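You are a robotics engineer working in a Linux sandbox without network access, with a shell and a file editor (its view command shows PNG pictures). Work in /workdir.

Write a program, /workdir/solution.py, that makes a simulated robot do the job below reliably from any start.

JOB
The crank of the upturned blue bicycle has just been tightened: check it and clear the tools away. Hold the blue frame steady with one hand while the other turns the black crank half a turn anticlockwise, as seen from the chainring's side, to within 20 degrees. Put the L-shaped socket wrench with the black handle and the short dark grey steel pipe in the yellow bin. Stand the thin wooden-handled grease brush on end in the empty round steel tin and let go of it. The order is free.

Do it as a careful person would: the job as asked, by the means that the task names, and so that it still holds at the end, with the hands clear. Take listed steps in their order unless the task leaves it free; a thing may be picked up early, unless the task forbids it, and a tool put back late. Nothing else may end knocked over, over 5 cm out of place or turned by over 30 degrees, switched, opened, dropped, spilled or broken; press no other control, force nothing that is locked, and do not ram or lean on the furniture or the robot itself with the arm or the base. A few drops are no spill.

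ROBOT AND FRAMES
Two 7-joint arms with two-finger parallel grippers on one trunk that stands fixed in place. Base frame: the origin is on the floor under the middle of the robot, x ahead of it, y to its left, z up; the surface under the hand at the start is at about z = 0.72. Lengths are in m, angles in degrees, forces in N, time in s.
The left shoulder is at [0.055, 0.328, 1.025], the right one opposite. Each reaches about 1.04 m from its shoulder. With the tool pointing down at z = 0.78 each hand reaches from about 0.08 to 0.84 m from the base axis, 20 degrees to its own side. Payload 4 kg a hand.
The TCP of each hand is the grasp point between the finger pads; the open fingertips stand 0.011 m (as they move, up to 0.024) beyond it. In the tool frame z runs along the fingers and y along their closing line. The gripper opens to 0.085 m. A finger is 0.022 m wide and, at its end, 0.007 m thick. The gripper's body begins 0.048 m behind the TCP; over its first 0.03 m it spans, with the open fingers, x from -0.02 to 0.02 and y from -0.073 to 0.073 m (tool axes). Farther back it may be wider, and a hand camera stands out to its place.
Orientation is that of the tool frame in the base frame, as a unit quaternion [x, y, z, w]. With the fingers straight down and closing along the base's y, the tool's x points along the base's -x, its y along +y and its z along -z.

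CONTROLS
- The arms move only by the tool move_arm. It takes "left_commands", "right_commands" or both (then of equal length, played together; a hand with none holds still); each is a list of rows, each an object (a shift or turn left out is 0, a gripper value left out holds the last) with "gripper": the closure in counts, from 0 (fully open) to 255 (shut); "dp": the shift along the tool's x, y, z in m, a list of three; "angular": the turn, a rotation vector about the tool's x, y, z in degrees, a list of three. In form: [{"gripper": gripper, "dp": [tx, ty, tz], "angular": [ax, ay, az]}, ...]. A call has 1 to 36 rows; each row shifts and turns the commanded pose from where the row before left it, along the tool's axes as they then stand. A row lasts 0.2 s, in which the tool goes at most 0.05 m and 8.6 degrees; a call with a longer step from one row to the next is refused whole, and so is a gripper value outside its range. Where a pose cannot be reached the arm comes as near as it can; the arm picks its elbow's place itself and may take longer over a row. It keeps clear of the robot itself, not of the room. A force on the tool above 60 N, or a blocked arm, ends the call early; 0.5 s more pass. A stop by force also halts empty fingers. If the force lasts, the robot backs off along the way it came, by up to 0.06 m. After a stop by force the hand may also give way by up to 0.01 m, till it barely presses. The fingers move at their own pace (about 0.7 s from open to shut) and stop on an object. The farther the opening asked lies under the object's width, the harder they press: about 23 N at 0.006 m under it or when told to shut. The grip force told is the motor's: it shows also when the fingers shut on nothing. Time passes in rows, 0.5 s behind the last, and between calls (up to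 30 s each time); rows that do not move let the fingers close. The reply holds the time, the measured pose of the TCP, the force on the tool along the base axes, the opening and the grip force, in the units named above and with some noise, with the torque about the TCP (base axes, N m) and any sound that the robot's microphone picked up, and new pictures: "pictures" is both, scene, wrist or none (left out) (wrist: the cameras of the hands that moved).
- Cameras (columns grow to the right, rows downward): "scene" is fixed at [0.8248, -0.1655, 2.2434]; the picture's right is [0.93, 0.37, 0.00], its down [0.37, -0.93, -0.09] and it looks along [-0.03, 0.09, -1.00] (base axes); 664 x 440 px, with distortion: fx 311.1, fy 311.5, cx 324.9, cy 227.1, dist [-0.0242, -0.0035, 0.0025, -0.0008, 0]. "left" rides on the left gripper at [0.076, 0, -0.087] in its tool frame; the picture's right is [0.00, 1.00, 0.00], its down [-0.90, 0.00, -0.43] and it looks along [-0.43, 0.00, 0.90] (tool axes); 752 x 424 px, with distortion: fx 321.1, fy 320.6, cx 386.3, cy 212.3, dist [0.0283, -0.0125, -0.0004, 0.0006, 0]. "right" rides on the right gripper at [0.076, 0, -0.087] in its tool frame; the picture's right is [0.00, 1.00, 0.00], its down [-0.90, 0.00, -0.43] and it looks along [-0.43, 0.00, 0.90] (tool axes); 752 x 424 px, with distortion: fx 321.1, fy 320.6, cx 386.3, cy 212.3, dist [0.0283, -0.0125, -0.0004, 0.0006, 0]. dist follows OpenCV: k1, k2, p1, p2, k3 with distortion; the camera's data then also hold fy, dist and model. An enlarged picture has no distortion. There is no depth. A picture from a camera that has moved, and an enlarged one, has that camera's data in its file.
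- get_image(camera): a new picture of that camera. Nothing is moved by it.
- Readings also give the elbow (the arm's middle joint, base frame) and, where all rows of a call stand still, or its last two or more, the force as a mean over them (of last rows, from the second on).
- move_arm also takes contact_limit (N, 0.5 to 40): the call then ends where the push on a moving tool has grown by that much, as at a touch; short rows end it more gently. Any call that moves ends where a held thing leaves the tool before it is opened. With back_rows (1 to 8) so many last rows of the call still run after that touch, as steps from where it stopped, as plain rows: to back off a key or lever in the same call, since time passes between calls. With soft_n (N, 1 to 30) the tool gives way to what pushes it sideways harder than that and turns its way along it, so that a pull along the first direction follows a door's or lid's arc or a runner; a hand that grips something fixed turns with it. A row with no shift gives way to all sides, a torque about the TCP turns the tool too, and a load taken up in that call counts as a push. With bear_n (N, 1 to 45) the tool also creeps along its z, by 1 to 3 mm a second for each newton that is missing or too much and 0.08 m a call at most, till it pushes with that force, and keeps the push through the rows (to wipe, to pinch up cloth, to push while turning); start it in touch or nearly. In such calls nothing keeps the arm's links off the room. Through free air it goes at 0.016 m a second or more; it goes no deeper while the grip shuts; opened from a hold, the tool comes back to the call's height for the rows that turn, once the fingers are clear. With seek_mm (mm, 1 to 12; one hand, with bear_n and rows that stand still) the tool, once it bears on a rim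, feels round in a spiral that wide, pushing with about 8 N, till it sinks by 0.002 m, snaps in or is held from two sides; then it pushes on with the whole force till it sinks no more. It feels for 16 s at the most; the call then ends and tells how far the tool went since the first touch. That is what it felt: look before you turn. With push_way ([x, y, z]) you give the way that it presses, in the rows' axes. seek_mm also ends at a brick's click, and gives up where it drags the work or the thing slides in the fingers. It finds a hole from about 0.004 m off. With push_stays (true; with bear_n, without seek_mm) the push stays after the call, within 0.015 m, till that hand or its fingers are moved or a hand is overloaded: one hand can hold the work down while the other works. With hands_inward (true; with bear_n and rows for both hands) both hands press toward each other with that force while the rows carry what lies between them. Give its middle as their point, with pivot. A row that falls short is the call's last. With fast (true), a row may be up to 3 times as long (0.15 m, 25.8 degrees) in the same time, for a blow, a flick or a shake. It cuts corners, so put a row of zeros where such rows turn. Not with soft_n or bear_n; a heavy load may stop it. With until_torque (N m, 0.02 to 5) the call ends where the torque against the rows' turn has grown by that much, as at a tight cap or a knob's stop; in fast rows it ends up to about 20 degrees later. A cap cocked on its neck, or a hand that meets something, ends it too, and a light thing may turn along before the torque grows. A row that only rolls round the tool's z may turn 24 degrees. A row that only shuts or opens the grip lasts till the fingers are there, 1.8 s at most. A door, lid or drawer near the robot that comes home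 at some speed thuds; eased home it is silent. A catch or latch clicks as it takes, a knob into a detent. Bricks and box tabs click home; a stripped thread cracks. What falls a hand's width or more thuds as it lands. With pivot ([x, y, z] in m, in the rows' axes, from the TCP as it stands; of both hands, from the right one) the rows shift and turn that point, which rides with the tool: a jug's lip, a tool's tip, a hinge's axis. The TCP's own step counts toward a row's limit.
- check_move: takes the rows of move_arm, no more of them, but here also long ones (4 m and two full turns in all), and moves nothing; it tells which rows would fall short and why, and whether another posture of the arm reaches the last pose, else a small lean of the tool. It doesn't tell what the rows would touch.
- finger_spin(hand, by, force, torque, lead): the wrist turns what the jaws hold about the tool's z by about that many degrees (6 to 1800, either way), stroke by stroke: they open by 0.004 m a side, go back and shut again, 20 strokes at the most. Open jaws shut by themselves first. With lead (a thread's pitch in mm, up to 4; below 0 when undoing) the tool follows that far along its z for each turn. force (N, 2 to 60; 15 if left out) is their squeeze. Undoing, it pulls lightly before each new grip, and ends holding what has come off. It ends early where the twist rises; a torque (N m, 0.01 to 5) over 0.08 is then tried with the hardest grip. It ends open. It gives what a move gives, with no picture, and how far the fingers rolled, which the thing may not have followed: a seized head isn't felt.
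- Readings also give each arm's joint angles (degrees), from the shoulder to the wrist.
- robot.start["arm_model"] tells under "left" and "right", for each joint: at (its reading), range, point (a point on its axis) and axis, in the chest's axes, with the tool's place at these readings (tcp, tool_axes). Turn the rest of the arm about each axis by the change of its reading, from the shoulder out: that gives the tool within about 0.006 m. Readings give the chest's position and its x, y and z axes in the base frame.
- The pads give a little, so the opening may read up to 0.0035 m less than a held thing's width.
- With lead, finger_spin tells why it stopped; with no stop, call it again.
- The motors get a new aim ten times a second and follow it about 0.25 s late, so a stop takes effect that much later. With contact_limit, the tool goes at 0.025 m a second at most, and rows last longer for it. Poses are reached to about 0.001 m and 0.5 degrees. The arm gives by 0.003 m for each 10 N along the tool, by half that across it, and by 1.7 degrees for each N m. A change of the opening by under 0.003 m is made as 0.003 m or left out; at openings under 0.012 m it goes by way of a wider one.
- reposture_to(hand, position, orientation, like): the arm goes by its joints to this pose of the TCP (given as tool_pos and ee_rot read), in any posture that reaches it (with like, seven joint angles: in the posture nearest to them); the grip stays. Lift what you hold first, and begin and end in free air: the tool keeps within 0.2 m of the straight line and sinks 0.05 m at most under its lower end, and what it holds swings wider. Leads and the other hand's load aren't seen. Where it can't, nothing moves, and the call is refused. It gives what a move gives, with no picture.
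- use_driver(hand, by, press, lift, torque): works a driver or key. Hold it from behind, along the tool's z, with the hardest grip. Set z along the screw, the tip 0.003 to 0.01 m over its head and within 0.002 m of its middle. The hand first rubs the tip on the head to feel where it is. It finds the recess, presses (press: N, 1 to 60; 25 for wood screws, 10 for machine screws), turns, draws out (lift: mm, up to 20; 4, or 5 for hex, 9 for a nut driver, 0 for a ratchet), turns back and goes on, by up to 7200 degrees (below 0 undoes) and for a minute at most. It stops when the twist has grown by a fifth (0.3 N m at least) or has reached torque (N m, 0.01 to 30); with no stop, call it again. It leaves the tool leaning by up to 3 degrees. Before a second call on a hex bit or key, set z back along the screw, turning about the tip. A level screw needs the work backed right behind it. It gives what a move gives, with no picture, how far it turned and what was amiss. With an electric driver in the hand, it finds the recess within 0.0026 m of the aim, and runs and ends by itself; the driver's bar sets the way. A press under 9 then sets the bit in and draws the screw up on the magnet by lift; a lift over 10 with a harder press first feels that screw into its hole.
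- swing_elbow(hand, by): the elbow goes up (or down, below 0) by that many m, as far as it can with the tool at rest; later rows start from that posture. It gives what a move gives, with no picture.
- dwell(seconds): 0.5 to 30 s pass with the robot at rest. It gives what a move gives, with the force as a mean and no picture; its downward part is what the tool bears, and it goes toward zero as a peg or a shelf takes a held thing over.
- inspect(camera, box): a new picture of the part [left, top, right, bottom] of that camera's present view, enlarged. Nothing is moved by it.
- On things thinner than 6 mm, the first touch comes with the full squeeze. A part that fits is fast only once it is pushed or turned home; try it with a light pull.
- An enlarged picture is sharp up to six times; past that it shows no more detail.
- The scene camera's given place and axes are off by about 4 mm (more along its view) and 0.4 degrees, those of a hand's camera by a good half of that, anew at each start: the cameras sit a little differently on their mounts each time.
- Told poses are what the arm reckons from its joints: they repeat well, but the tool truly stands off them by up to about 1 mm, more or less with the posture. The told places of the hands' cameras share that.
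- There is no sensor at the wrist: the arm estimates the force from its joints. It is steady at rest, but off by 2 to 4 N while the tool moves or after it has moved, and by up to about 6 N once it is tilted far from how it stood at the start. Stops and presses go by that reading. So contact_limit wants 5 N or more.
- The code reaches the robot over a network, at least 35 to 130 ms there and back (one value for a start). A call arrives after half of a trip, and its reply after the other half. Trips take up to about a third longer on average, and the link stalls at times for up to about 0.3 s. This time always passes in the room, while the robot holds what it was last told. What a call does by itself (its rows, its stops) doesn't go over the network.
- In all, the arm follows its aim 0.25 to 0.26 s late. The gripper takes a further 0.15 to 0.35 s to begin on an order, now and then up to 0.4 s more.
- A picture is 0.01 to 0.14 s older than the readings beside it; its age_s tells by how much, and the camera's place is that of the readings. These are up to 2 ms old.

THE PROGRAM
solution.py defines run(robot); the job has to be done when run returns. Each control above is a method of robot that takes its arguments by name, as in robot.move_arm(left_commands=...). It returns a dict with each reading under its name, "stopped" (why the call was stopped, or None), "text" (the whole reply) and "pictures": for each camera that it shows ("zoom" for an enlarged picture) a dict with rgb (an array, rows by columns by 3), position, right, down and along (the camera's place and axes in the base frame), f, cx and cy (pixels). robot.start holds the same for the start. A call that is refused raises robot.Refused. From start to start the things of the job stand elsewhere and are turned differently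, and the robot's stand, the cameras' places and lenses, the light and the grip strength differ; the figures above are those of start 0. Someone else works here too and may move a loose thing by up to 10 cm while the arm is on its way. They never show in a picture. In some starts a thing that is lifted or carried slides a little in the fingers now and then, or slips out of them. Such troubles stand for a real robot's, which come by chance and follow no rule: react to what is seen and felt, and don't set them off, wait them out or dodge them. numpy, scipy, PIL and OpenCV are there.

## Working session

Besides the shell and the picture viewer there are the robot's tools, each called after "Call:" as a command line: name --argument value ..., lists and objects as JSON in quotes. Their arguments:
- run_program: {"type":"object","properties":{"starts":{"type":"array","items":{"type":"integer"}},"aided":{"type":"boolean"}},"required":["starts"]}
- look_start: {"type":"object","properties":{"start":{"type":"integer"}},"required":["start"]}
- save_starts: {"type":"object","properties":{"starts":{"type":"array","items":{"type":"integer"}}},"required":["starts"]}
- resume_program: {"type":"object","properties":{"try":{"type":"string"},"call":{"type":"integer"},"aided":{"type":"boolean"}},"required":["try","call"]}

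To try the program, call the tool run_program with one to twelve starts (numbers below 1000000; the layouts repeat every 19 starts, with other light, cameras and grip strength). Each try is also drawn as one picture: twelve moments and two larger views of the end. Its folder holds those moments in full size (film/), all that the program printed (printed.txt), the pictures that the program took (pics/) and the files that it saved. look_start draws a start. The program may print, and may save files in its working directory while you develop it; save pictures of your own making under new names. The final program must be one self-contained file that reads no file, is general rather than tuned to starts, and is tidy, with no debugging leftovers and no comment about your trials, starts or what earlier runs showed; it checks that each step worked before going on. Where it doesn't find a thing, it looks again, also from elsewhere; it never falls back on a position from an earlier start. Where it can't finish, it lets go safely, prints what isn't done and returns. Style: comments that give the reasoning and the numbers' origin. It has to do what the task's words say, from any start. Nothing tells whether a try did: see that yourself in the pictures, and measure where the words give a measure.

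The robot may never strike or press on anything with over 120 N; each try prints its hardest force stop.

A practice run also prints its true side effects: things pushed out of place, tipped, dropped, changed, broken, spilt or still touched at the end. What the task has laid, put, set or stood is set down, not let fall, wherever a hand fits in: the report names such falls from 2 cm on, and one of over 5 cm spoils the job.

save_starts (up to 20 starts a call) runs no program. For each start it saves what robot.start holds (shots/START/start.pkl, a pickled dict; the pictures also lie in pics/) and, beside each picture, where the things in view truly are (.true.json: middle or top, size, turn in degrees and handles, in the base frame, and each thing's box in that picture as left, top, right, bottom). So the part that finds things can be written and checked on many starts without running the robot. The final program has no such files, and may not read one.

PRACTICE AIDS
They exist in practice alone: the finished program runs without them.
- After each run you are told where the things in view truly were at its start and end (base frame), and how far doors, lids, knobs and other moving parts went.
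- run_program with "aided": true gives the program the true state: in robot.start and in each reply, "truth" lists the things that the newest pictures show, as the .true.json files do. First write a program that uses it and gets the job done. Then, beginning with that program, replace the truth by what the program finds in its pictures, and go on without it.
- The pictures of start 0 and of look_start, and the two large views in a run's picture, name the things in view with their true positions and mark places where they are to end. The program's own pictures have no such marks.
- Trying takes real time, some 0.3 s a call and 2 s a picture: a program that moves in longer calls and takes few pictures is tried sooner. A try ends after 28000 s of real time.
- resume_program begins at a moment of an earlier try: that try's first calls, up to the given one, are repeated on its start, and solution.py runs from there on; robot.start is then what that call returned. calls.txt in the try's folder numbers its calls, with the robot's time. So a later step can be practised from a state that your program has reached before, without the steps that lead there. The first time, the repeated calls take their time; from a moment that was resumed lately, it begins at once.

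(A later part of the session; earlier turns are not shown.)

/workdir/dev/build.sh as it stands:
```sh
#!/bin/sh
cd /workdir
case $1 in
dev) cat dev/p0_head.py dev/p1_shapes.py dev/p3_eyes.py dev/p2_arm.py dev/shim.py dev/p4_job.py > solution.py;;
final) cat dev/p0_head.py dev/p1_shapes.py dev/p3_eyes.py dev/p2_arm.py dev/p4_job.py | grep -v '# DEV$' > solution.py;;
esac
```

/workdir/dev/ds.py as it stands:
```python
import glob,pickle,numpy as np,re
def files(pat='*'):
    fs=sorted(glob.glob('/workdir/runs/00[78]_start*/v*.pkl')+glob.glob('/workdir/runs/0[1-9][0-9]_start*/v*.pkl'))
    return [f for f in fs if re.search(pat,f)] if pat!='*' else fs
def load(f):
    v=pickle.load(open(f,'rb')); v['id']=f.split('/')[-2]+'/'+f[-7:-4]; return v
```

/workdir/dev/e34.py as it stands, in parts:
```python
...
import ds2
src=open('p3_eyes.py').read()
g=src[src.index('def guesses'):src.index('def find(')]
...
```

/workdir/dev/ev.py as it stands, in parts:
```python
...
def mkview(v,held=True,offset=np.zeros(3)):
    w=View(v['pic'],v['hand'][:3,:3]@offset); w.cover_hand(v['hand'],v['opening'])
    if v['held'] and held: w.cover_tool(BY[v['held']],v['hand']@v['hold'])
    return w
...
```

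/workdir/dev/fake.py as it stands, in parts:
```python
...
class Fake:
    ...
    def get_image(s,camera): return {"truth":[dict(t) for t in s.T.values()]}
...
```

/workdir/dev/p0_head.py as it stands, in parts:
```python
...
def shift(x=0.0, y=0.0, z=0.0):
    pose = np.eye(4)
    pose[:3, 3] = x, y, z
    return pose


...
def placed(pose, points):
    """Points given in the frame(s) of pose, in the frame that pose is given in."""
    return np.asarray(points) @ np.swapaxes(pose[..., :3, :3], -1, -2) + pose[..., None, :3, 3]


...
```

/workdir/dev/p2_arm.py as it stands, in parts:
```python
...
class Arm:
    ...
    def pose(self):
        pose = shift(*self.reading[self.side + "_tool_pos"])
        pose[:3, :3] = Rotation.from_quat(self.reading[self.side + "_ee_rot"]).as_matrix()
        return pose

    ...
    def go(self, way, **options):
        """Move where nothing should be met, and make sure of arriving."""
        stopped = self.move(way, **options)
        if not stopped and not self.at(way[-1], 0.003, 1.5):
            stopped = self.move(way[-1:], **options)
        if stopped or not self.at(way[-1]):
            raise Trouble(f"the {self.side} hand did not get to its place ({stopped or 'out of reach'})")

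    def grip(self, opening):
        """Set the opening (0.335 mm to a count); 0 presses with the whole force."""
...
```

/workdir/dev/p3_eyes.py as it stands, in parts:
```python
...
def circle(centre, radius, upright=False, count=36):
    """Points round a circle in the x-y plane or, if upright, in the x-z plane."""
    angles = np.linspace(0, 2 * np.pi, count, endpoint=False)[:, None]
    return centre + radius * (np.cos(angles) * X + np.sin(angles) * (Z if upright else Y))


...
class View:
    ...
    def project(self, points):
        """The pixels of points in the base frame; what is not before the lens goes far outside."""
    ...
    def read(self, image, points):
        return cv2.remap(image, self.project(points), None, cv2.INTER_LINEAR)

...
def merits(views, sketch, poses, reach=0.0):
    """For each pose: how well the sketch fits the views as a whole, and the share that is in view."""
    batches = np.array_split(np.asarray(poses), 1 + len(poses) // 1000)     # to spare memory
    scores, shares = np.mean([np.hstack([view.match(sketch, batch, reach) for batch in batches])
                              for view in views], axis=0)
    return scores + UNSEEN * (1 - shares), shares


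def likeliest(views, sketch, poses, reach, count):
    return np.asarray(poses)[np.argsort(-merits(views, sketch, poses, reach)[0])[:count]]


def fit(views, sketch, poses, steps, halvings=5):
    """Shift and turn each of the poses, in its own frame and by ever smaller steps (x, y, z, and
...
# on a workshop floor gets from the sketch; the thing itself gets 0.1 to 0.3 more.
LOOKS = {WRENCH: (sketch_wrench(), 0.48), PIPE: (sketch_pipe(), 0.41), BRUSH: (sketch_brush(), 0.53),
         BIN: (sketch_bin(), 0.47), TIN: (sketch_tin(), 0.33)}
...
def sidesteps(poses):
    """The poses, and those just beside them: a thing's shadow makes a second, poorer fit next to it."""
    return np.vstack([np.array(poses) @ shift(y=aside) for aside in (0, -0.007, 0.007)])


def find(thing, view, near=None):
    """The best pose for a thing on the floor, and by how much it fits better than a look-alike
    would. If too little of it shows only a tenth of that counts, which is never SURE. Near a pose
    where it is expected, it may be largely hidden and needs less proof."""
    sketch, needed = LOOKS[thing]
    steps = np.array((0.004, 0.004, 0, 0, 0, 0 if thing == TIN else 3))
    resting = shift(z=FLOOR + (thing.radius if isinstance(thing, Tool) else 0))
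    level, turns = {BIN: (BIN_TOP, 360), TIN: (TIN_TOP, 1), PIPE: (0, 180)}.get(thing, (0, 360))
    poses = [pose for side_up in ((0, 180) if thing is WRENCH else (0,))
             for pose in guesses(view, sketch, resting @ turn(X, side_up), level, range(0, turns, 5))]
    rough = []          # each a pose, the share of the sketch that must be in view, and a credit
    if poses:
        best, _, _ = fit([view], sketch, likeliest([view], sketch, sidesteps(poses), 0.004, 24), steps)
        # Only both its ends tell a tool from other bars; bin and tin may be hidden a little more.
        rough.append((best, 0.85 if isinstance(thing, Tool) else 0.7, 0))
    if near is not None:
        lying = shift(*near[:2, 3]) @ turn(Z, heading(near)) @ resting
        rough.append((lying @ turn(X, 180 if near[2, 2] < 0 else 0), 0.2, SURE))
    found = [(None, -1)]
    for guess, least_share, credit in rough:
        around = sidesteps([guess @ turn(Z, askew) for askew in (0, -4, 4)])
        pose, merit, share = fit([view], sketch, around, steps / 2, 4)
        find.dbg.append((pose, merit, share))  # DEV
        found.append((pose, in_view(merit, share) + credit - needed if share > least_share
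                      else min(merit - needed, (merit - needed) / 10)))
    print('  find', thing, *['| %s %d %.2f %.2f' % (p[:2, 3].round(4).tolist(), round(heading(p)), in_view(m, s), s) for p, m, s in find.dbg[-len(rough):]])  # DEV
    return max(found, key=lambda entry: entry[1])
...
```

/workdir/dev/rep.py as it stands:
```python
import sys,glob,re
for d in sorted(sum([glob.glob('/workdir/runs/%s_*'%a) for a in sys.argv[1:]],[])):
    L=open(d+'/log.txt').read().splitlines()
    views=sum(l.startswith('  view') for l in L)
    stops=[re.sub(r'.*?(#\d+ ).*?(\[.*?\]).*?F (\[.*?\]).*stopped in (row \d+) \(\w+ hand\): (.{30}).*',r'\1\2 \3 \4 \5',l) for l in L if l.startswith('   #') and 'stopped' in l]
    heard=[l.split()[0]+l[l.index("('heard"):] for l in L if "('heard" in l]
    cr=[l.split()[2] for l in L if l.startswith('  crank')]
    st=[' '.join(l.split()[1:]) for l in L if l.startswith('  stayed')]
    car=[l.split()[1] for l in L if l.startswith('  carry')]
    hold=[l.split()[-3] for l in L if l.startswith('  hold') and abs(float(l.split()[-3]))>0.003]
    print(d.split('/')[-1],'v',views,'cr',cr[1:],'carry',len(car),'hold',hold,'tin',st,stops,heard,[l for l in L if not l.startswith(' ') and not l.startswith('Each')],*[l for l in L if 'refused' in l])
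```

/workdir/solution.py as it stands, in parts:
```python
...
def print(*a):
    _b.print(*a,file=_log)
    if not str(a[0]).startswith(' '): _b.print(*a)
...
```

```bash
cd /workdir/dev; python3 - <<'E'
s=open('p3_eyes.py').read()
s=s.replace('''def likeliest(views, sketch, poses, reach, count):
    return np.asarray(poses)[np.argsort(-merits(views, sketch, poses, reach)[0])[:count]]
''','''def likeliest(views, sketch, poses, reach, count, least_share=0.0):
    """The poses that fit best; those with too little in view come last."""
    worth, shares = merits(views, sketch, poses, reach)
    return np.asarray(poses)[np.argsort((shares < least_share) - worth)[:count]]
''')
s=s.replace('''        best, _, _ = fit([view], sketch, likeliest([view], sketch, sidesteps(poses), 0.004, 24), steps)
''','''        poses = likeliest([view], sketch, sidesteps(poses), 0.004, 24, least_share=0.6)
        best, _, _ = fit([view], sketch, poses, steps)
''')
open('p3_eyes.py','w').write(s)
E
(python3 e42.py p; python3 e42.py w; python3 e42.py b) 2>&1 | cut -c1-900 > /tmp/e42.out
```

```text
Still running in the background as job /tmp/bash_jobs.1000/38481be745f5 (pid 10617).
```

```bash
cat /tmp/e42.out
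```

```text
full 168 sure 158 time 1.58
 weak [('3_1003/069', -0.0), ('1_2015/003', 0.02), ('1_2015/012', 0.02), ('1_2015/016', 0.03), ('0_95/040', 0.04), ('3_1003/009', 0.06), ('3_1008/039', 0.06), ('3_1008/066', 0.06), ('1_2015/011', 0.06), ('1_2016/012', 0.06)]
 missed []
false []
watch 120 [('1_2015/014', 0.08), ('3_1003/082', 0.12), ('1_2015/013', 0.12), ('1_2016/014', 0.12), ('6_1012/068', 0.15), ('1_2013/014', 0.15)]
watch [[0.1, 0.1, 0.1], [1.2, 1.6, 0.5], [2.2, 3.0, 0.9]]
far [[0.2, 0.1, 0.1], [2.5, 2.5, 0.6], [11.7, 6.5, 1.0]]
full 249 sure 232 time 2.4
 weak [('1_2016/004', -0.06), ('2_1003/010', -0.05), ('1_2016/016', -0.03), ('1_2016/012', -0.02), ('1_76/010', -0.0), ('0_76/010', 0.01), ('2_1003/018', 0.02), ('6_1012/010', 0.03), ('3_1003/009', 0.04), ('1_2015/016', 0.04), ('2_1003/009', 0.05), ('1_2015/004', 0.05), ('1_2015/012', 0.05), ('1_22/004', 0.05), ('3_1003/118', 0.06), ('3_1003/130', 0.06), ('1_69/016', 0.06)]
 missed []
false []
watch 116 [('0_76/022', 0.15), ('0_76/018', 0.16), ('1_2016/018', 0.16), ('2_1003/020', 0.17), ('3_1003/026', 0.17), ('2_1003/019', 0.18)]
watch [[0.1, 0.0, 0.1], [2.7, 1.2, 0.4], [3.8, 3.0, 0.6]]
far [[0.1, 0.1, 0.1], [2.8, 2.3, 0.6], [5.6, 7.9, 2.9]]
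full 299 sure 298 time 0.92
 weak [('3_1008/009', 0.06)]
 missed []
false [('9_54/028', 0.27, [0.37, -0.18], [58.6, -14.0, -12.8]), ('9_41/027', 0.22, [0.33, 0.01], [52.1, 1.5, 1.2]), ('3_1003/043', 0.07, [0.47, 0.0], [-55.3, 0.1, -179.9]), ('9_38/014', 0.01, [0.52, -0.1], [-60.8, -0.1, -179.9]), ('9_41/024', 0.01, [0.34, 0.01], [48.7, 3.3, 0.7]), ('9_54/022', 0.01, [0.32, -0.15], [1.0, -0.9, 167.1]), ('0_95/010', 0.01, [0.41, 0.38], [432.8, 26.0, 42.2]), ('1_22/007', 0.01, [0.45, 0.02], [-57.5, 3.4, 179.5])]
watch 98 [('9_41/024', 0.01), ('9_54/022', 0.01), ('8_12/023', 0.21), ('9_41/027', 0.22), ('9_61/021', 0.22), ('0_88/037', 0.22)]
watch [[0.1, 0.1, 0.1], [0.9, 0.7, 1.2], [7.4, 1.0, 1.3]]
far [[0.2, 0.1, 0.1], [4.6, 2.1, 1.1], [7.9, 6.7, 2.3]]
```

```bash
cd /workdir/dev; sed -i 's/PIPE: (sketch_pipe(), 0.41)/PIPE: (sketch_pipe(), 0.4)/' p3_eyes.py; sh build.sh dev; nohup python3 learn.py w 1 > /tmp/lw1.out 2>&1 &
echo started
```

```text
started
```

Call:
run_program --starts '[2015,2016,1012,1010]'

```text
start 2015: the program ran to its end; ended at 431 s after 182 calls; force stops 0; side effects: none; picture: runs/032_start2015/film.png
truly, at the start (base frame, m): bicycle frame middle [0.969, 0.11, 1.018], turned -90.0 degrees; crank middle [0.914, 0.061, 1.289], turned to -0.5 degrees (shut 0.0, open 360.0); socket wrench middle [0.753, -0.122, 0.73], turned -168.0 degrees; spares bin middle [0.447, 0.428, 0.782], turned 165.0 degrees; steel pipe middle [0.797, -0.184, 0.732], turned -157.0 degrees; grease brush middle [0.496, -0.09, 0.727], turned -147.0 degrees; open tin middle [0.304, -0.306, 0.757], turned -25.0 degrees
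truly, at the end (base frame, m): bicycle frame middle [0.969, 0.11, 1.018], turned -90.0 degrees; crank middle [0.91, 0.083, 1.278], turned to 179.6 degrees (shut 0.0, open 360.0); socket wrench middle [0.434, 0.438, 0.734], turned -106.0 degrees; spares bin middle [0.448, 0.428, 0.782], turned 165.0 degrees; steel pipe middle [0.502, 0.429, 0.736], turned -106.0 degrees; grease brush middle [0.289, -0.327, 0.791], turned 46.0 degrees; open tin middle [0.304, -0.306, 0.757], turned -25.0 degrees; black bicycle middle [0.516, 0.876, 1.161], turned -90.0 degrees; pedal middle [0.363, -0.741, 0.73], turned -10.0 degrees
truly, parts that move: crank turns from 0 (shut) to 360 (open) degrees: -0.5 at the start, -1.4 to 179.6 on the way, 179.6 at the end; chain turns from -100 (shut) to 100 (open) degrees: 4.4 at the start, -3.5 to 4.6 on the way, -3.5 at the end; rear derailleur turns from -14 (shut) to 14 (open) degrees: -0.4 at the start, -1 to -0.4 on the way, -1 at the end; chain turns from -100 (shut) to 100 (open) degrees: 4.4 at the start, 4.4 to 4.6 on the way, 4.6 at the end; chain turns from -100 (shut) to 100 (open) degrees: -7.9 at the start, -7.9 to -7.4 on the way, -7.4 at the end; chain turns from -100 (shut) to 100 (open) degrees: 13.7 at the start, 13.7 to 13.7 on the way, 13.7 at the end; chain turns from -100 (shut) to 100 (open) degrees: 3.9 at the start, 3.6 to 3.9 on the way, 3.6 at the end; chain turns from -100 (shut) to 100 (open) degrees: 8.6 at the start, 8.6 to 8.8 on the way, 8.8 at the end
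Looking again: the fingers met 0.000 m, which is not the grease brush.
Each step is seen to be done.

start 2016: the program ran to its end; ended at 503 s after 216 calls; force stops 0; side effects: none; picture: runs/032_start2016/film.png
truly, at the start (base frame, m): bicycle frame middle [0.969, 0.06, 1.018], turned -90.0 degrees; crank middle [0.914, 0.011, 1.289], turned to -0.5 degrees (shut 0.0, open 360.0); socket wrench middle [0.753, -0.172, 0.73], turned -168.0 degrees; spares bin middle [0.375, 0.339, 0.782], turned 88.0 degrees; steel pipe middle [0.797, -0.234, 0.732], turned -157.0 degrees; grease brush middle [0.34, -0.021, 0.727], turned 85.0 degrees; open tin middle [0.561, -0.169, 0.757], turned -4.0 degrees
truly, at the end (base frame, m): bicycle frame middle [0.969, 0.06, 1.018], turned -90.0 degrees; crank middle [0.91, 0.032, 1.277], turned to 182.3 degrees (shut 0.0, open 360.0); socket wrench middle [0.377, 0.339, 0.734], turned -1.0 degrees; spares bin middle [0.375, 0.339, 0.782], turned 88.0 degrees; steel pipe middle [0.369, 0.355, 0.748], turned 173.0 degrees; grease brush middle [0.571, -0.134, 0.808], turned -99.0 degrees; open tin middle [0.562, -0.166, 0.757], turned -5.0 degrees; black bicycle middle [0.516, 0.826, 1.161], turned -90.0 degrees
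truly, parts that move: crank turns from 0 (shut) to 360 (open) degrees: -0.5 at the start, -0.9 to 182.3 on the way, 182.3 at the end; lower fork legs slides from 0 (shut) to 35 (open) mm: 0.5 at the start, 0.4 to 0.5 on the way, 0.4 at the end; rear derailleur turns from -14 (shut) to 14 (open) degrees: -0.4 at the start, -0.4 to -0.4 on the way, -0.4 at the end; chain turns from -100 (shut) to 100 (open) degrees: 13.7 at the start, 13.7 to 13.7 on the way, 13.7 at the end; chain turns from -100 (shut) to 100 (open) degrees: -7.9 at the start, -7.9 to -7.9 on the way, -7.9 at the end; chain turns from -100 (shut) to 100 (open) degrees: 3.9 at the start, 3.6 to 3.9 on the way, 3.6 at the end; chain turns from -100 (shut) to 100 (open) degrees: 4.4 at the start, 4.4 to 4.5 on the way, 4.5 at the end; chain turns from -100 (shut) to 100 (open) degrees: -3.3 at the start, -3.8 to -3.3 on the way, -3.8 at the end
Looking again: the fingers met 0.000 m, which is not the grease brush.
Looking again: the grease brush left the fingers.
Each step is seen to be done.

start 1012: the program ran to its end; ended at 451 s after 189 calls; force stops 0; side effects: none; picture: runs/032_start1012/film.png
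truly, at the start (base frame, m): bicycle frame middle [0.969, 0.11, 1.018], turned -90.0 degrees; crank middle [0.914, 0.061, 1.289], turned to -0.5 degrees (shut 0.0, open 360.0); socket wrench middle [0.753, -0.122, 0.73], turned -168.0 degrees; spares bin middle [0.35, 0.373, 0.782], turned 115.0 degrees; steel pipe middle [0.797, -0.184, 0.732], turned -157.0 degrees; grease brush middle [0.338, -0.078, 0.727], turned 23.0 degrees; open tin middle [0.431, -0.343, 0.757], turned -88.0 degrees
truly, at the end (base frame, m): bicycle frame middle [0.972, 0.111, 1.018], turned -90.0 degrees; crank middle [0.913, 0.083, 1.278], turned to 179.6 degrees (shut 0.0, open 360.0); socket wrench middle [0.354, 0.36, 0.734], turned 24.0 degrees; spares bin middle [0.35, 0.373, 0.782], turned 115.0 degrees; steel pipe middle [0.335, 0.426, 0.736], turned -156.0 degrees; grease brush middle [0.413, -0.371, 0.806], turned 55.0 degrees; open tin middle [0.431, -0.343, 0.757], turned -88.0 degrees; black bicycle middle [0.516, 0.876, 1.161], turned -90.0 degrees; pedal middle [0.363, -0.741, 0.73], turned -10.0 degrees
truly, parts that move: crank turns from 0 (shut) to 360 (open) degrees: -0.5 at the start, -1.4 to 179.6 on the way, 179.6 at the end; chain turns from -100 (shut) to 100 (open) degrees: 8.6 at the start, 3.6 to 8.6 on the way, 3.6 at the end; chain turns from -100 (shut) to 100 (open) degrees: 4.4 at the start, 4.4 to 4.5 on the way, 4.5 at the end; chain turns from -100 (shut) to 100 (open) degrees: 8.6 at the start, 8.6 to 8.7 on the way, 8.7 at the end; rear derailleur turns from -14 (shut) to 14 (open) degrees: -0.4 at the start, -1 to -0.4 on the way, -1 at the end; chain turns from -100 (shut) to 100 (open) degrees: -7.9 at the start, -7.9 to -7.9 on the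 way, -7.9 at the end; chain turns from -100 (shut) to 100 (open) degrees: 13.7 at the start, 13.7 to 13.7 on the way, 13.7 at the end; chain turns from -100 (shut) to 100 (open) degrees: 3.9 at the start, 3.7 to 3.9 on the way, 3.7 at the end
Looking again: the right hand cannot bring the socket wrench into the yellow bin.
Each step is seen to be done.

start 1010: the program ran to its end; ended at 474 s after 202 calls; force stops 0; side effects: none; picture: runs/032_start1010/film.png
truly, at the start (base frame, m): bicycle frame middle [0.969, 0.06, 1.018], turned -90.0 degrees; crank middle [0.914, 0.011, 1.289], turned to -0.5 degrees (shut 0.0, open 360.0); socket wrench middle [0.753, -0.172, 0.73], turned -168.0 degrees; spares bin middle [0.332, 0.256, 0.782], turned 101.0 degrees; steel pipe middle [0.797, -0.234, 0.732], turned -157.0 degrees; grease brush middle [0.389, 0.02, 0.727], turned -177.0 degrees; open tin middle [0.426, -0.352, 0.757], turned -159.0 degrees
truly, at the end (base frame, m): bicycle frame middle [0.969, 0.06, 1.018], turned -90.0 degrees; crank middle [0.91, 0.033, 1.277], turned to 181.6 degrees (shut 0.0, open 360.0); socket wrench middle [0.335, 0.269, 0.734], turned -169.0 degrees; spares bin middle [0.332, 0.256, 0.782], turned 101.0 degrees; steel pipe middle [0.334, 0.298, 0.748], turned -171.0 degrees; grease brush middle [0.412, -0.384, 0.807], turned 79.0 degrees; open tin middle [0.425, -0.354, 0.757], turned -159.0 degrees; black bicycle middle [0.516, 0.826, 1.161], turned -90.0 degrees
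truly, parts that move: crank turns from 0 (shut) to 360 (open) degrees: -0.5 at the start, -0.9 to 181.6 on the way, 181.6 at the end; lower fork legs slides from 0 (shut) to 35 (open) mm: 0.5 at the start, 0.4 to 0.5 on the way, 0.4 at the end; rear derailleur turns from -14 (shut) to 14 (open) degrees: -0.4 at the start, -0.9 to -0.4 on the way, -0.9 at the end; chain turns from -100 (shut) to 100 (open) degrees: 13.7 at the start, 13.7 to 13.7 on the way, 13.7 at the end; chain turns from -100 (shut) to 100 (open) degrees: 4.4 at the start, 4.4 to 4.5 on the way, 4.5 at the end; chain turns from -100 (shut) to 100 (open) degrees: 3.9 at the start, 3.6 to 3.9 on the way, 3.6 at the end; chain turns from -100 (shut) to 100 (open) degrees: -7.9 at the start, -7.9 to -7.9 on the way, -7.9 at the end; chain turns from -100 (shut) to 100 (open) degrees: -7.2 at the start, -7.3 to -7.2 on the way, -7.3 at the end
Looking again: the steel pipe met something over the bin's floor.
Looking again: the grease brush left the fingers.
Each step is seen to be done.
```

```bash
cd /workdir; python3 dev/rep.py 032 | cut -c1-400; tail -45 runs/032_start2015/printed.txt | cut -c1-220; cat dev/shim.py
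```

```text
032_start1010 v 38 cr ['-1.0'] carry 6 hold [] tin ['0.1 0.0047'] ['#71 [0.3431, 0.2421, 0.7694] [-0.7, -1.6, -1.9] row 4 the force on the tool changed ', '#100 [0.3397, 0.2877, 0.784] [0.3, -0.5, -2.3] row 5 the force on the tool changed ', '#111 [0.5593, -0.0486, 0.7469] [-0.8, 0.6, -2.0] row 2 the force on the tool changed ', '#134 [0.3359, 0.2865, 0.7678] [-0.9, -0.3, -3.0] row 5 the force on 
032_start1012 v 35 cr ['0.5'] carry 5 hold ['-0.006', '-0.006'] tin ['0.09 0.005'] ['#71 [0.5619, -0.0051, 0.7516] [1.4, 0.6, -1.9] row 2 the force on the tool changed ', '#134 [0.3433, 0.4016, 0.7735] [1.7, 0.3, -1.3] row 4 the force on the tool changed ', '#168 [0.4224, -0.3581, 0.8574] [-2.3, -1.2, 1.0] row 8 the force on the tool changed '] [] ['Looking again: the right hand cannot bring the s
032_start2015 v 36 cr ['0.5'] carry 5 hold [] tin ['0.06 0.0028'] ['#112 [0.4742, 0.429, 0.7747] [1.2, -3.0, -4.0] row 4 the force on the tool changed ', '#165 [0.2931, -0.3195, 0.8535] [2.1, 0.4, 4.2] row 7 the force on the tool changed '] [] ['Looking again: the fingers met 0.000 m, which is not the grease brush.']    #refused reposture_to it found no way there; nothing moved    #refused repostu
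032_start2016 v 42 cr ['-2.5'] carry 5 hold [] tin ['0.13 0.0052'] ['#108 [0.3655, 0.356, 0.7672] [0.5, 0.0, -2.3] row 4 the force on the tool changed ', '#155 [0.4246, -0.1249, 0.934] [-1.5, 0.2, -1.6] row 11 the held thing left the tool; ', '#191 [0.5675, -0.1492, 0.856] [1.4, 0.7, -2.6] row 7 the force on the tool changed '] ["#155('heard', 'thud')"] ['Looking again: the fingers met 0.000 m, wh
Looking again: the fingers met 0.000 m, which is not the grease brush.
Each step is seen to be done.
import builtins as _b, pickle as _p, sys as _s, time as _t
_log=open('log.txt','w',buffering=1)
def print(*a):
    _b.print(*a,file=_log)
    if not str(a[0]).startswith(' '): _b.print(*a)
class Wrap:
    def __init__(s,r): s.r=r; s.start=r.start; s.Refused=r.Refused; s.n=0; s.v=0; s.last=r.start
    def __getattr__(s,name):
        def f(**kw):
            try: L=getattr(s.r,name)(**kw)
            except s.r.Refused as e:
                print('   #refused',name,e); raise
            s.n+=1
            if name=='get_image':
                s.v+=1; fr=_s._getframe(1); arm=fr.f_locals['self']; fr=fr.f_back; tag=fr.f_code.co_name+'<'+fr.f_back.f_code.co_name
                _p.dump(dict(pic=L['pictures'][arm.side],truth={t['name']:t for t in L.get('truth',[])},hand=arm.pose,opening=arm.opening,side=arm.side,tag=tag,held=str(arm.held) if arm.held else None,hold=arm.hold,offset=arm.offset),open('v%03d.pkl'%s.v,'wb'))
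                print('  view',s.v,tag,'cpu %.0f'%_t.process_time())
            if 'time_s' in L and 'left_tool_pos' in L:
                s.last=L
                h=kw.get('hand') or ('left' if 'left_commands' in kw else 'right')
                rows=kw.get(h+'_commands',[])
                print('   #%d t=%.0f %s %s n=%d%s'%(s.n,L['time_s'],name[:4],h[0],len(rows),' cl' if 'contact_limit' in kw else ''),L[h+'_tool_pos'],'q',' '.join('%d'%round(a) for a in L[h+'_joint angles']),'F',L[h+'_force'],'o',L[h+'_opening'],L[h+'_grip_force'],L['stopped'] or '',*[(k,L[k]) for k in L if 'sound' in k or 'short' in k or 'hear' in k])
            return L
        return f
def wrap(r): return Wrap(r)
```

View /workdir/runs/032_start2015/film.png

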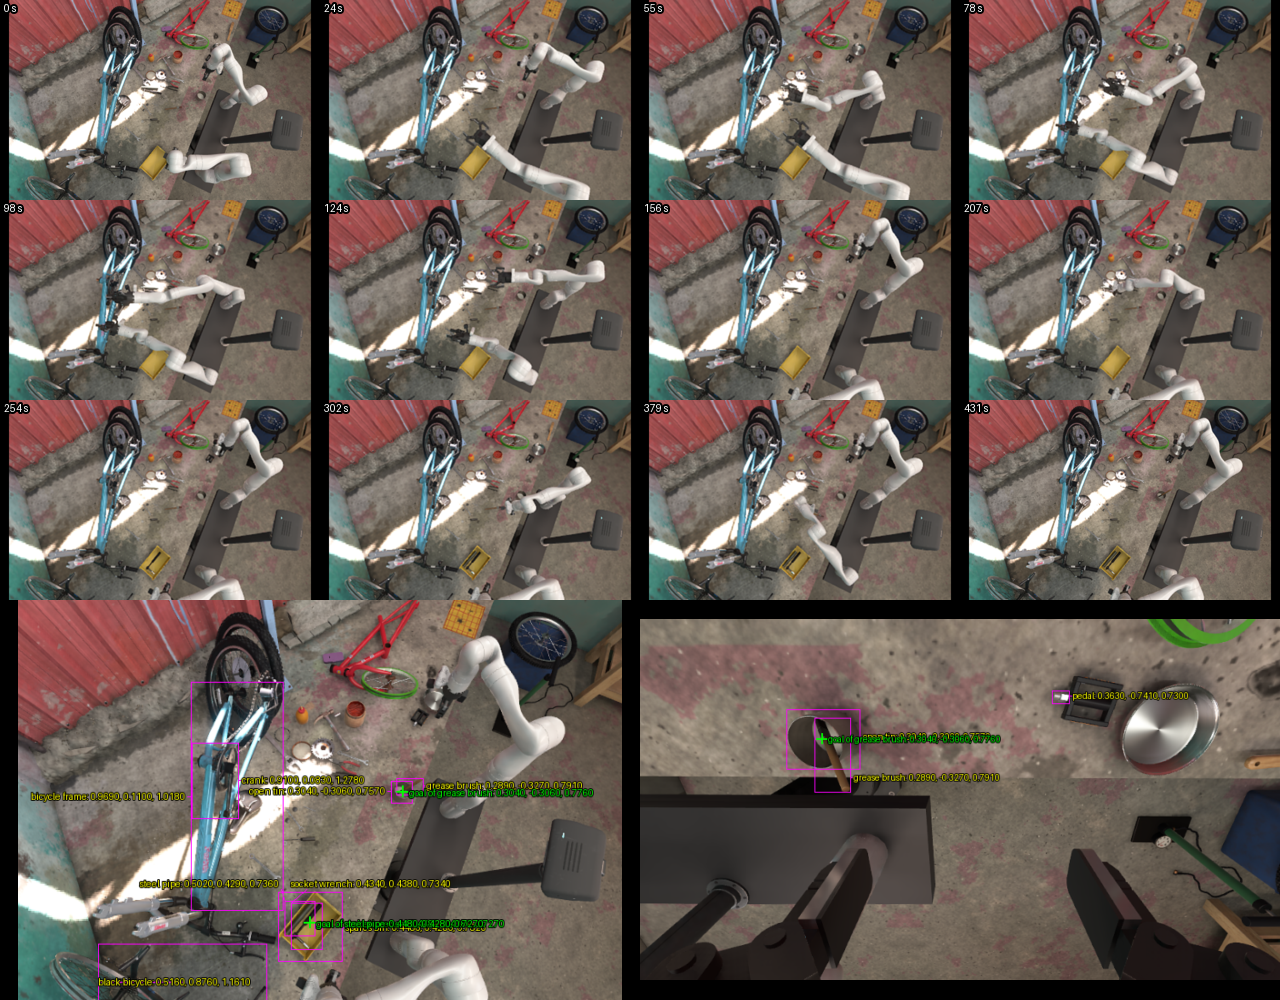

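```bash
cd /workdir; ls runs/032_start2015 | tr '\n' ' '; grep -n -A26 '#157 ' runs/032_start2015/log.txt | cut -c1-230; echo; grep -n -A14 '#187 ' runs/032_start2016/log.txt | cut -c1-230; cat dev/x_lean.py
```

```text
calls.txt film film.png log.txt pics printed.txt solution.py v001.pkl v002.pkl v003.pkl v004.pkl v005.pkl v006.pkl v007.pkl v008.pkl v009.pkl v010.pkl v011.pkl v012.pkl v013.pkl v014.pkl v015.pkl v016.pkl v017.pkl v018.pkl v019.pkl v020.pkl v021.pkl v022.pkl v023.pkl v024.pkl v025.pkl v026.pkl v027.pkl v028.pkl v029.pkl v030.pkl v031.pkl v032.pkl v033.pkl v034.pkl v035.pkl v036.pkl 206:   #157 t=384 move l n=1 [0.4974, -0.0345, 0.9311] q 25 55 -19 46 -1 95 131 F [1.6, 0.8, 3.3] o 0.0128 30.0 
207-   #158 t=390 move l n=24 [0.2599, -0.2778, 0.9362] q 89 43 24 67 -8 61 -37 F [1.5, 2.6, 1.9] o 0.0128 30.0 
208-  view 32 look_down<stand_in_tin cpu 54
209-  hold grease brush -0.001 0.38 0.34
210-  find steel tin | [0.3048, -0.3035] 4 0.56 0.69 | [0.3051, -0.3033] -8 0.56 0.68
211-   #160 t=391 move l n=3 [0.2606, -0.278, 1.0208] q 87 40 24 56 -7 74 -37 F [0.9, 0.7, 2.7] o 0.0128 29.7 
212-   #161 t=395 move l n=16 [0.3048, -0.3029, 1.0213] q 49 47 7 70 -69 74 -69 F [1.0, -0.5, 2.2] o 0.0128 29.6 
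213-   #162 t=396 move l n=2 [0.3058, -0.3033, 0.9624] q 49 51 7 73 -72 72 -62 F [3.8, 0.3, 3.4] o 0.0128 29.6 
214-  view 33 carry<stand_in_tin cpu 55
215-  hold grease brush 0.0 0.34 0.34
216-  carry 0.0 0.0
217-   #164 t=401 move l n=4 cl [0.2928, -0.3189, 0.8604] q 50 60 5 74 -76 66 -52 F [3.6, 2.3, 1.5] o 0.0128 29.8 
218-   #165 t=403 move l n=10 cl [0.2931, -0.3195, 0.8535] q 50 61 5 73 -77 66 -51 F [2.1, 0.4, 4.2] o 0.0128 29.6 stopped in row 7 (left hand): the force on the tool changed by as much as was asked; the commanded pose now lies on
219-   #166 t=407 repo r n=0 [0.3421, -0.5731, 1.1576] q -83 28 -50 65 -4 108 1 F [1.0, 0.3, -0.6] o 0.0851 0.1 
220-  view 34 tin_has_stayed<stand_in_tin cpu 55
221-  find steel tin | [0.3025, -0.3056] 4 0.33 1.00 | [0.3029, -0.3052] -4 0.33 1.00
222-  stayed 0.06 0.0028
223-   #168 t=408 move l n=1 [0.2936, -0.3181, 0.8538] q 50 61 5 74 -76 66 -51 F [1.5, 0.0, 4.3] o 0.0205 0.0 
224-   #169 t=409 move l n=1 [0.2936, -0.3181, 0.8538] q 50 61 5 74 -76 66 -51 F [1.4, 0.1, 4.3] o 0.0504 0.0 
225-   #170 t=411 move l n=4 [0.3356, -0.2648, 0.8925] q 44 56 6 76 -72 72 -52 F [3.5, -1.7, 3.1] o 0.0504 0.0 
226-   #171 t=412 move l n=3 [0.3351, -0.2651, 0.9926] q 45 48 8 72 -69 77 -63 F [0.9, 1.5, 1.4] o 0.0504 0.1 
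227-   #172 t=415 repo l n=0 [0.3329, 0.1432, 1.0664] q 22 1 15 110 -31 74 -15 F [0.7, -0.4, 3.2] o 0.0504 0.1 
228-   #173 t=418 repo l n=0 [0.3301, 0.5509, 1.1398] q -18 4 24 85 -2 91 42 F [3.2, 1.9, 4.0] o 0.0504 0.1 
229-   #174 t=421 repo r n=0 [0.2991, -0.3598, 1.1115] q -37 -7 -23 101 -4 90 6 F [1.1, -1.5, -0.5] o 0.0847 0.1 
230-   #175 t=425 repo r n=0 [0.2564, -0.1472, 1.0659] q 34 -15 -13 117 5 65 -32 F [2.2, -2.2, -1.2] o 0.0847 0.0 
231-  view 35 look_down<<genexpr> cpu 55
232-  find steel tin | [0.3028, -0.3043] 0 0.43 1.00 | [0.3028, -0.3046] -12 0.43 1.00

248:   #187 t=450 move r n=19 [0.5637, -0.1698, 1.0222] q -47 46 -62 95 -18 46 -90 F [-1.1, 0.8, -4.2] o 0.0127 35.6 
249-   #188 t=451 move r n=2 [0.5632, -0.1691, 0.9639] q -46 52 -61 99 -16 39 -86 F [-1.2, -1.3, -2.1] o 0.0127 35.7 
250-  view 39 carry<stand_in_tin cpu 60
251-  hold grease brush 0.0 0.52 0.52
252-  carry 0.0 0.0
253-   #190 t=456 move r n=4 cl [0.5674, -0.1489, 0.8624] q -41 63 -56 102 -13 27 -80 F [1.3, 0.5, -2.7] o 0.0127 36.2 
254-   #191 t=458 move r n=10 cl [0.5675, -0.1492, 0.856] q -41 64 -56 102 -13 27 -80 F [1.4, 0.7, -2.6] o 0.0127 35.5 stopped in row 7 (right hand): the force on the tool changed by as much as was asked; the commanded pose now li
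255-   #192 t=461 repo l n=0 [0.3715, 0.4215, 1.1264] q -50 10 -16 87 -20 97 73 F [-1.7, 2.0, -0.5] o 0.0 28.6 
256-   #193 t=465 repo l n=0 [0.4127, 0.2924, 1.1121] q -92 29 -74 111 -37 67 109 F [-0.6, 1.3, -4.4] o 0.0 29.3 
257-  view 40 tin_has_stayed<stand_in_tin cpu 60
258-  find steel tin | [0.5585, -0.1673] -4 0.41 1.00 | [0.5586, -0.1664] 8 0.40 1.00
259-  stayed 0.13 0.0052
260-   #195 t=466 move r n=1 [0.5673, -0.15, 0.8559] q -41 64 -56 102 -13 27 -80 F [0.8, 1.1, -3.5] o 0.0204 0.0 
261-   #196 t=467 move r n=1 [0.5673, -0.15, 0.8559] q -41 64 -56 102 -13 27 -80 F [0.8, 1.1, -3.5] o 0.0504 0.0 
262-   #197 t=468 move r n=4 [0.5542, -0.214, 0.9009] q -50 58 -57 102 -14 37 -79 F [0.8, 0.5, -2.1] o 0.0504 0.0 

def run(robot):
    import pickle
    st=robot.start
    class A(Arm):
        def __init__(s,robot,side):
            s.robot,s.side=robot,side; s.held=None; s.reading=robot.move_arm(left_commands=[{}]); s.aim=s.pose
    arm=A(robot,'left')
    def truth():
        T={t['name']:t for t in robot.get_image(camera='right')['truth']}
        return T['grease brush'],T['open tin']
    def bpose(b,tin):
        # x toward the bristles (down)
        c=np.array(b['centre']); out=unit((c-tin['centre'])*(1,1,0)); yaw=np.radians(b['yaw']); d=np.array([np.cos(yaw),np.sin(yaw),0])
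        if d@out<0: d=-d
        t=np.radians(b['tilt']); up=np.cos(t)*d+np.sin(t)*Z
        y=np.cross(Z,d); P=shift(*c); P[:3,:3]=np.column_stack([-up,y,np.cross(-up,y)]); return P
    b,tin=truth(); P0=bpose(b,tin); hold=inverse(arm.pose)@P0
    side=np.degrees(np.arctan2(*(P0[:2,3]-tin['centre'][:2])[::-1]))
    res=[]
    for lean,h,gap in TRIALS:
        b,tin=truth()
        t=np.radians(lean); base=shift(*tin['centre'][:2],0.723)@turn(Z,side)
        foot=0.041-0.0075/np.cos(t)-0.072*np.tan(t)-gap
        up=np.array([np.sin(t),0,np.cos(t)]); P=shift(*(np.array([foot,0,0.007*np.sin(t)+h])+0.0835*up)); P[:3,:3]=np.column_stack([-up,Y,np.cross(-up,Y)])
        goal=base@P@inverse(hold)
        arm.move([shift(z=0.006)@arm.aim,shift(z=0.004)@goal,goal],step=0.008,angle=4)
        b1,_=truth(); arm.grip(0.02); arm.move([arm.aim@shift(z=1e-5)]); b2,tin=truth()
        print(lean,h,gap,'held',b1['tilt'],b1['foot_top_z'][0],'->',b2['tilt'],b2['foot_top_z'][0])
        arm.grip(0.05); P2=bpose(b2,tin)
        if b2['tilt']>=86: P2=base@P; P2[:3,3]=b2['centre']
        g=P2@inverse(hold)
        if apart(g,arm.pose)[1]>50: print('fell the other way'); break
        arm.move([g]); arm.grip(0)
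        if arm.opening<0.008: print('missed'); break
        b3,tin=truth()
        if b3['tilt']<86: hold=inverse(arm.pose)@bpose(b3,tin)
TRIALS=[(12,0.002,0.001),(12,0.004,0.001),(10,0.002,0.001),(10,0.004,0.001),(10,0.008,0.001),(10,0.002,0.004),(8,0.002,0.001),(8,0.004,0.001),(8,0.002,0.004),(8,0.004,0.004),(8,0.008,0.001),(6,0.002,0.001),(6,0.004,0.004),(6,0.002,0.004),(6,0.004,0.001)]
```

```bash
cd /workdir/dev; cat > e44.py <<'E'
from ev import *
import ds
d=sys.argv[1]; ims=[]
for n in sys.argv[2:]:
    v=pickle.load(open('/workdir/runs/%s/v%03d.pkl'%(d,int(n)),'rb'))
    ims.append(np.ascontiguousarray(v['pic']['rgb'][...,::-1]))
    if v['held']:
        w=mkview(v,False,v['offset']); P=v['hand']@v['hold']
        for u in w.project(placed(P,np.array([[x,0,0] for x in (-0.0835,0,0.034,0.0565,0.0835)]))[None])[0]:
            cv2.circle(ims[-1],(int(u[0]),int(u[1])),2,(0,255,0),-1)
while len(ims)%2: ims.append(ims[0]*0)
cv2.imwrite('/workdir/v/show.png',np.vstack([np.hstack(ims[i:i+2]) for i in range(0,len(ims),2)]))
E
python3 e44.py 032_start2015 31 32 33 34 35 36;  sed -n 185,206p ../runs/032_start2015/log.txt | cut -c1-200
```

```text
  view 28 look_down<search cpu 51
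  find grease brush | [0.4533, -0.0432] -169 0.70 1.00 | [0.4965, -0.0922] -150 0.10 1.00
  plan grease brush place_in_tin left 0.84 [[0.927, -0.0, 0.375], [0.032, 0.0, 0.036]]
   #142 t=358 repo r n=0 [0.3885, -0.3264, 1.1284] q 3 -3 0 95 4 82 2 F [1.1, 0.4, 2.2] o 0.0851 0.0 
   #143 t=361 repo r n=0 [0.3299, -0.5508, 1.1398] q -34 4 6 85 0 91 40 F [0.8, -1.4, 0.2] o 0.0851 0.0 
   #144 t=362 move l n=1 [0.3302, 0.55, 1.1399] q -33 4 7 85 0 91 40 F [1.3, 0.5, 2.6] o 0.0249 0.1 
   #145 t=365 repo l n=0 [0.4314, 0.2615, 1.0424] q 0 16 -8 89 -2 83 79 F [0.9, 1.1, 4.6] o 0.0249 0.1 
   #146 t=368 repo l n=0 [0.5331, -0.0277, 0.9447] q 26 60 -17 32 -1 105 132 F [2.4, 2.3, 4.6] o 0.0249 0.1 
   #147 t=370 move l n=1 [0.5328, -0.0267, 0.9057] q 25 61 -17 38 -1 98 133 F [1.5, 0.8, 2.4] o 0.0249 0.0 
  view 29 watch<take cpu 53
  find grease brush | [0.4562, -0.0429] -169 0.68 1.00 | [0.4553, -0.0431] -169 0.68 1.00
   #149 t=376 move l n=3 cl [0.5143, -0.0308, 0.7891] q 25 65 -16 51 -1 80 135 F [3.0, 2.6, 5.6] o 0.0249 0.2 
  view 30 watch<take cpu 53
  find grease brush | [0.4547, -0.0426] -169 0.81 0.89 | [0.4549, -0.0426] -169 0.80 0.89
   #151 t=377 move l n=1 cl [0.5146, -0.0312, 0.7896] q 25 65 -16 51 -1 81 136 F [1.6, 2.4, 5.5] o 0.0249 0.1 
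   #152 t=380 move l n=2 cl [0.4982, -0.0341, 0.7473] q 25 67 -16 56 -1 74 136 F [1.5, 0.7, 4.0] o 0.0249 0.0 
   #153 t=381 move l n=1 [0.4984, -0.0339, 0.7476] q 25 67 -16 56 -1 74 136 F [1.5, 0.8, 4.1] o 0.0128 29.0 
   #154 t=382 move l n=4 [0.498, -0.0341, 0.7879] q 25 63 -17 56 -1 78 135 F [2.3, 3.0, 2.1] o 0.0128 29.7 
  view 31 take<clear_away cpu 54
  hold grease brush 0.0 0.53 0.53
   #156 t=384 move l n=4 [0.498, -0.0345, 0.9055] q 25 56 -18 48 -1 92 132 F [1.7, 0.2, 2.3] o 0.0128 29.8 
   #157 t=384 move l n=1 [0.4974, -0.0345, 0.9311] q 25 55 -19 46 -1 95 131 F [1.6, 0.8, 3.3] o 0.0128 30.0 
```

View /workdir/v/show.png

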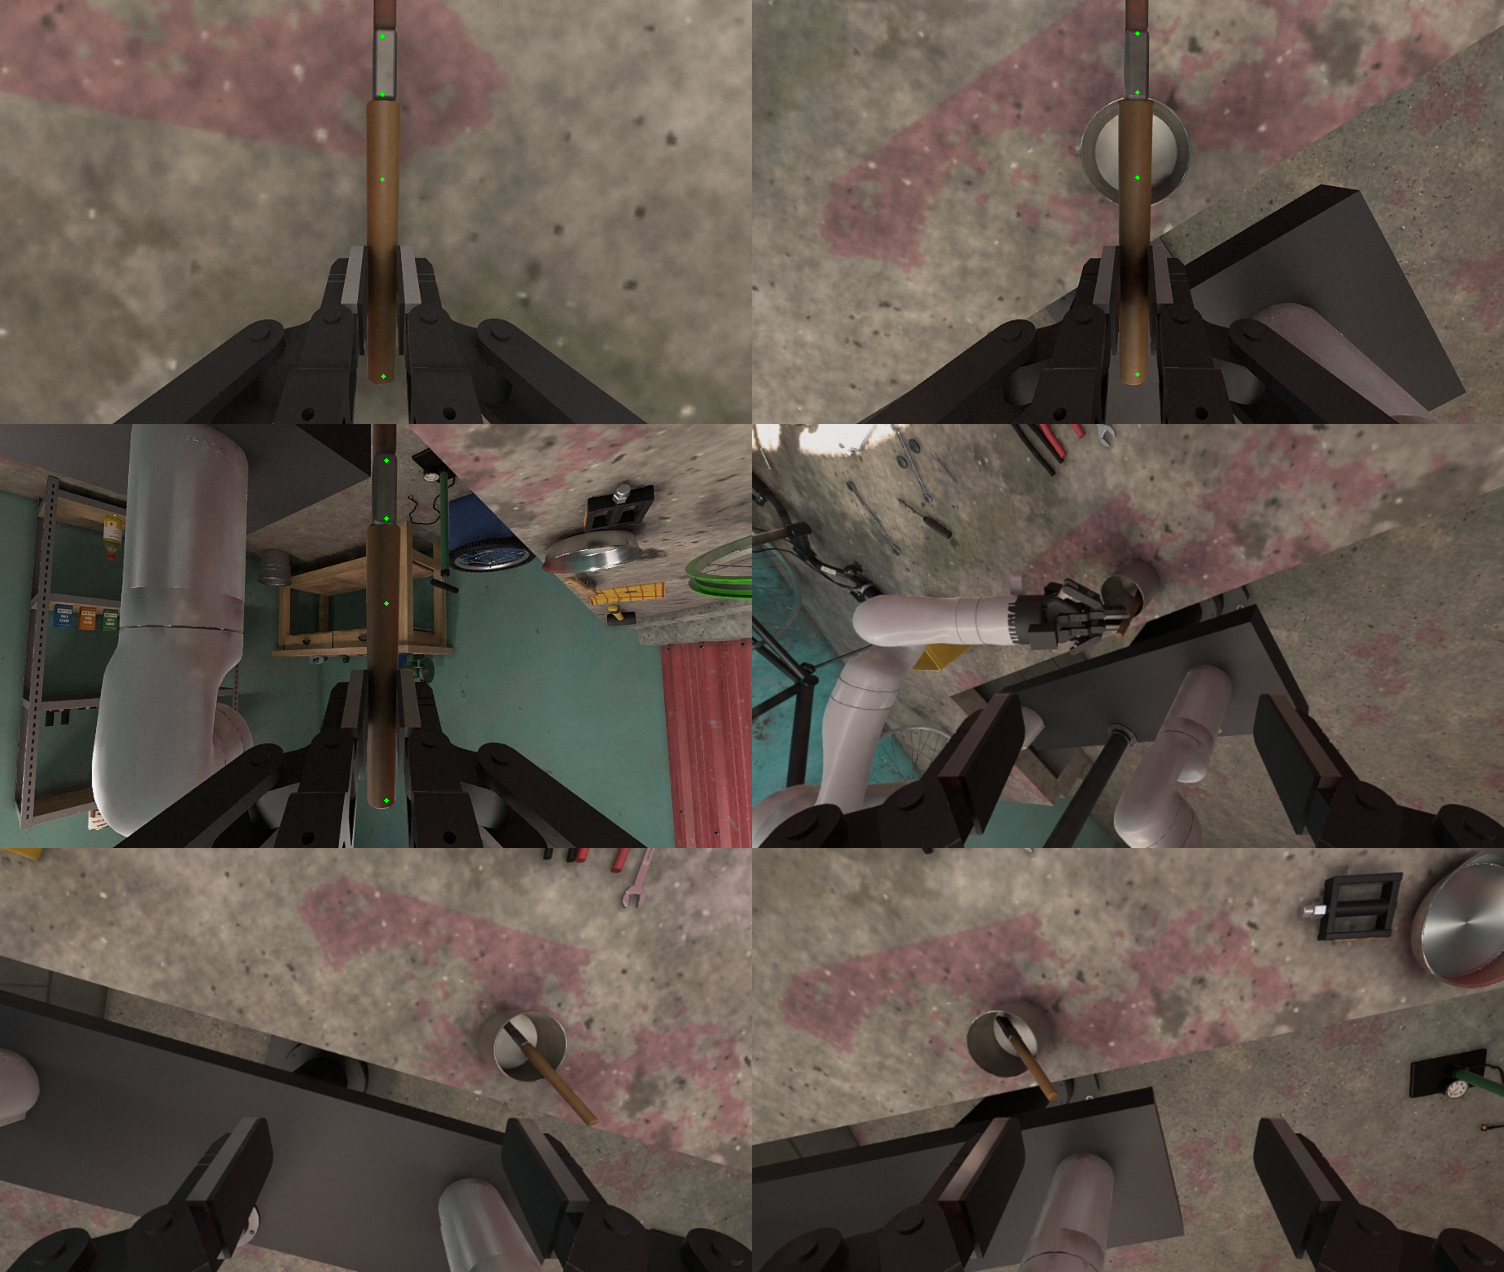

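```bash
cd /workdir; tail -24 runs/032_start2015/calls.txt | cut -c1-200; cat > dev/x_rel.py <<'E'

def run(robot):
    class A(Arm):
        def __init__(s,robot,side):
            s.robot,s.side=robot,side; s.held=None; s.reading=robot.start; s.aim=s.pose
    arm=A(robot,'left')
    def truth(tag):
        T={t['name']:t for t in robot.get_image(camera='right')['truth']}
        b,t=T.get('grease brush'),T.get('open tin')
        print(tag,arm.pose[:3,3].round(4),arm.reading['left_force'],b and (b['centre'],b['tilt'],b['yaw'],b['foot_top_z']),t and t['centre'])
    truth('held')
    arm.grip(0.02); truth('open'); arm.grip(0.05); truth('wide')
    arm.go([arm.aim@shift(z=-0.08)],step=0.02); truth('back')
E
cat dev/p0_head.py dev/p1_shapes.py dev/p3_eyes.py dev/p2_arm.py dev/x_rel.py > solution.py; cat /tmp/lw1.out | cut -c1-400
```

```text
157 384.4 s move_arm
158 389.7 s move_arm
159 389.8 s get_image
160 391.3 s move_arm
161 395.0 s move_arm
162 396.0 s move_arm
163 396.1 s get_image
164 401.3 s move_arm
165 403.3 s move_arm
166 406.6 s reposture_to
167 406.6 s get_image
168 407.9 s move_arm
169 409.3 s move_arm
170 410.6 s move_arm
171 411.8 s move_arm
172 415.0 s reposture_to
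173 418.5 s reposture_to
174 421.4 s reposture_to
175 425.2 s reposture_to
176 425.2 s get_image
177 427.6 s reposture_to
178 429.6 s reposture_to
179 429.6 s get_image
180 431.3 s move_arm
```

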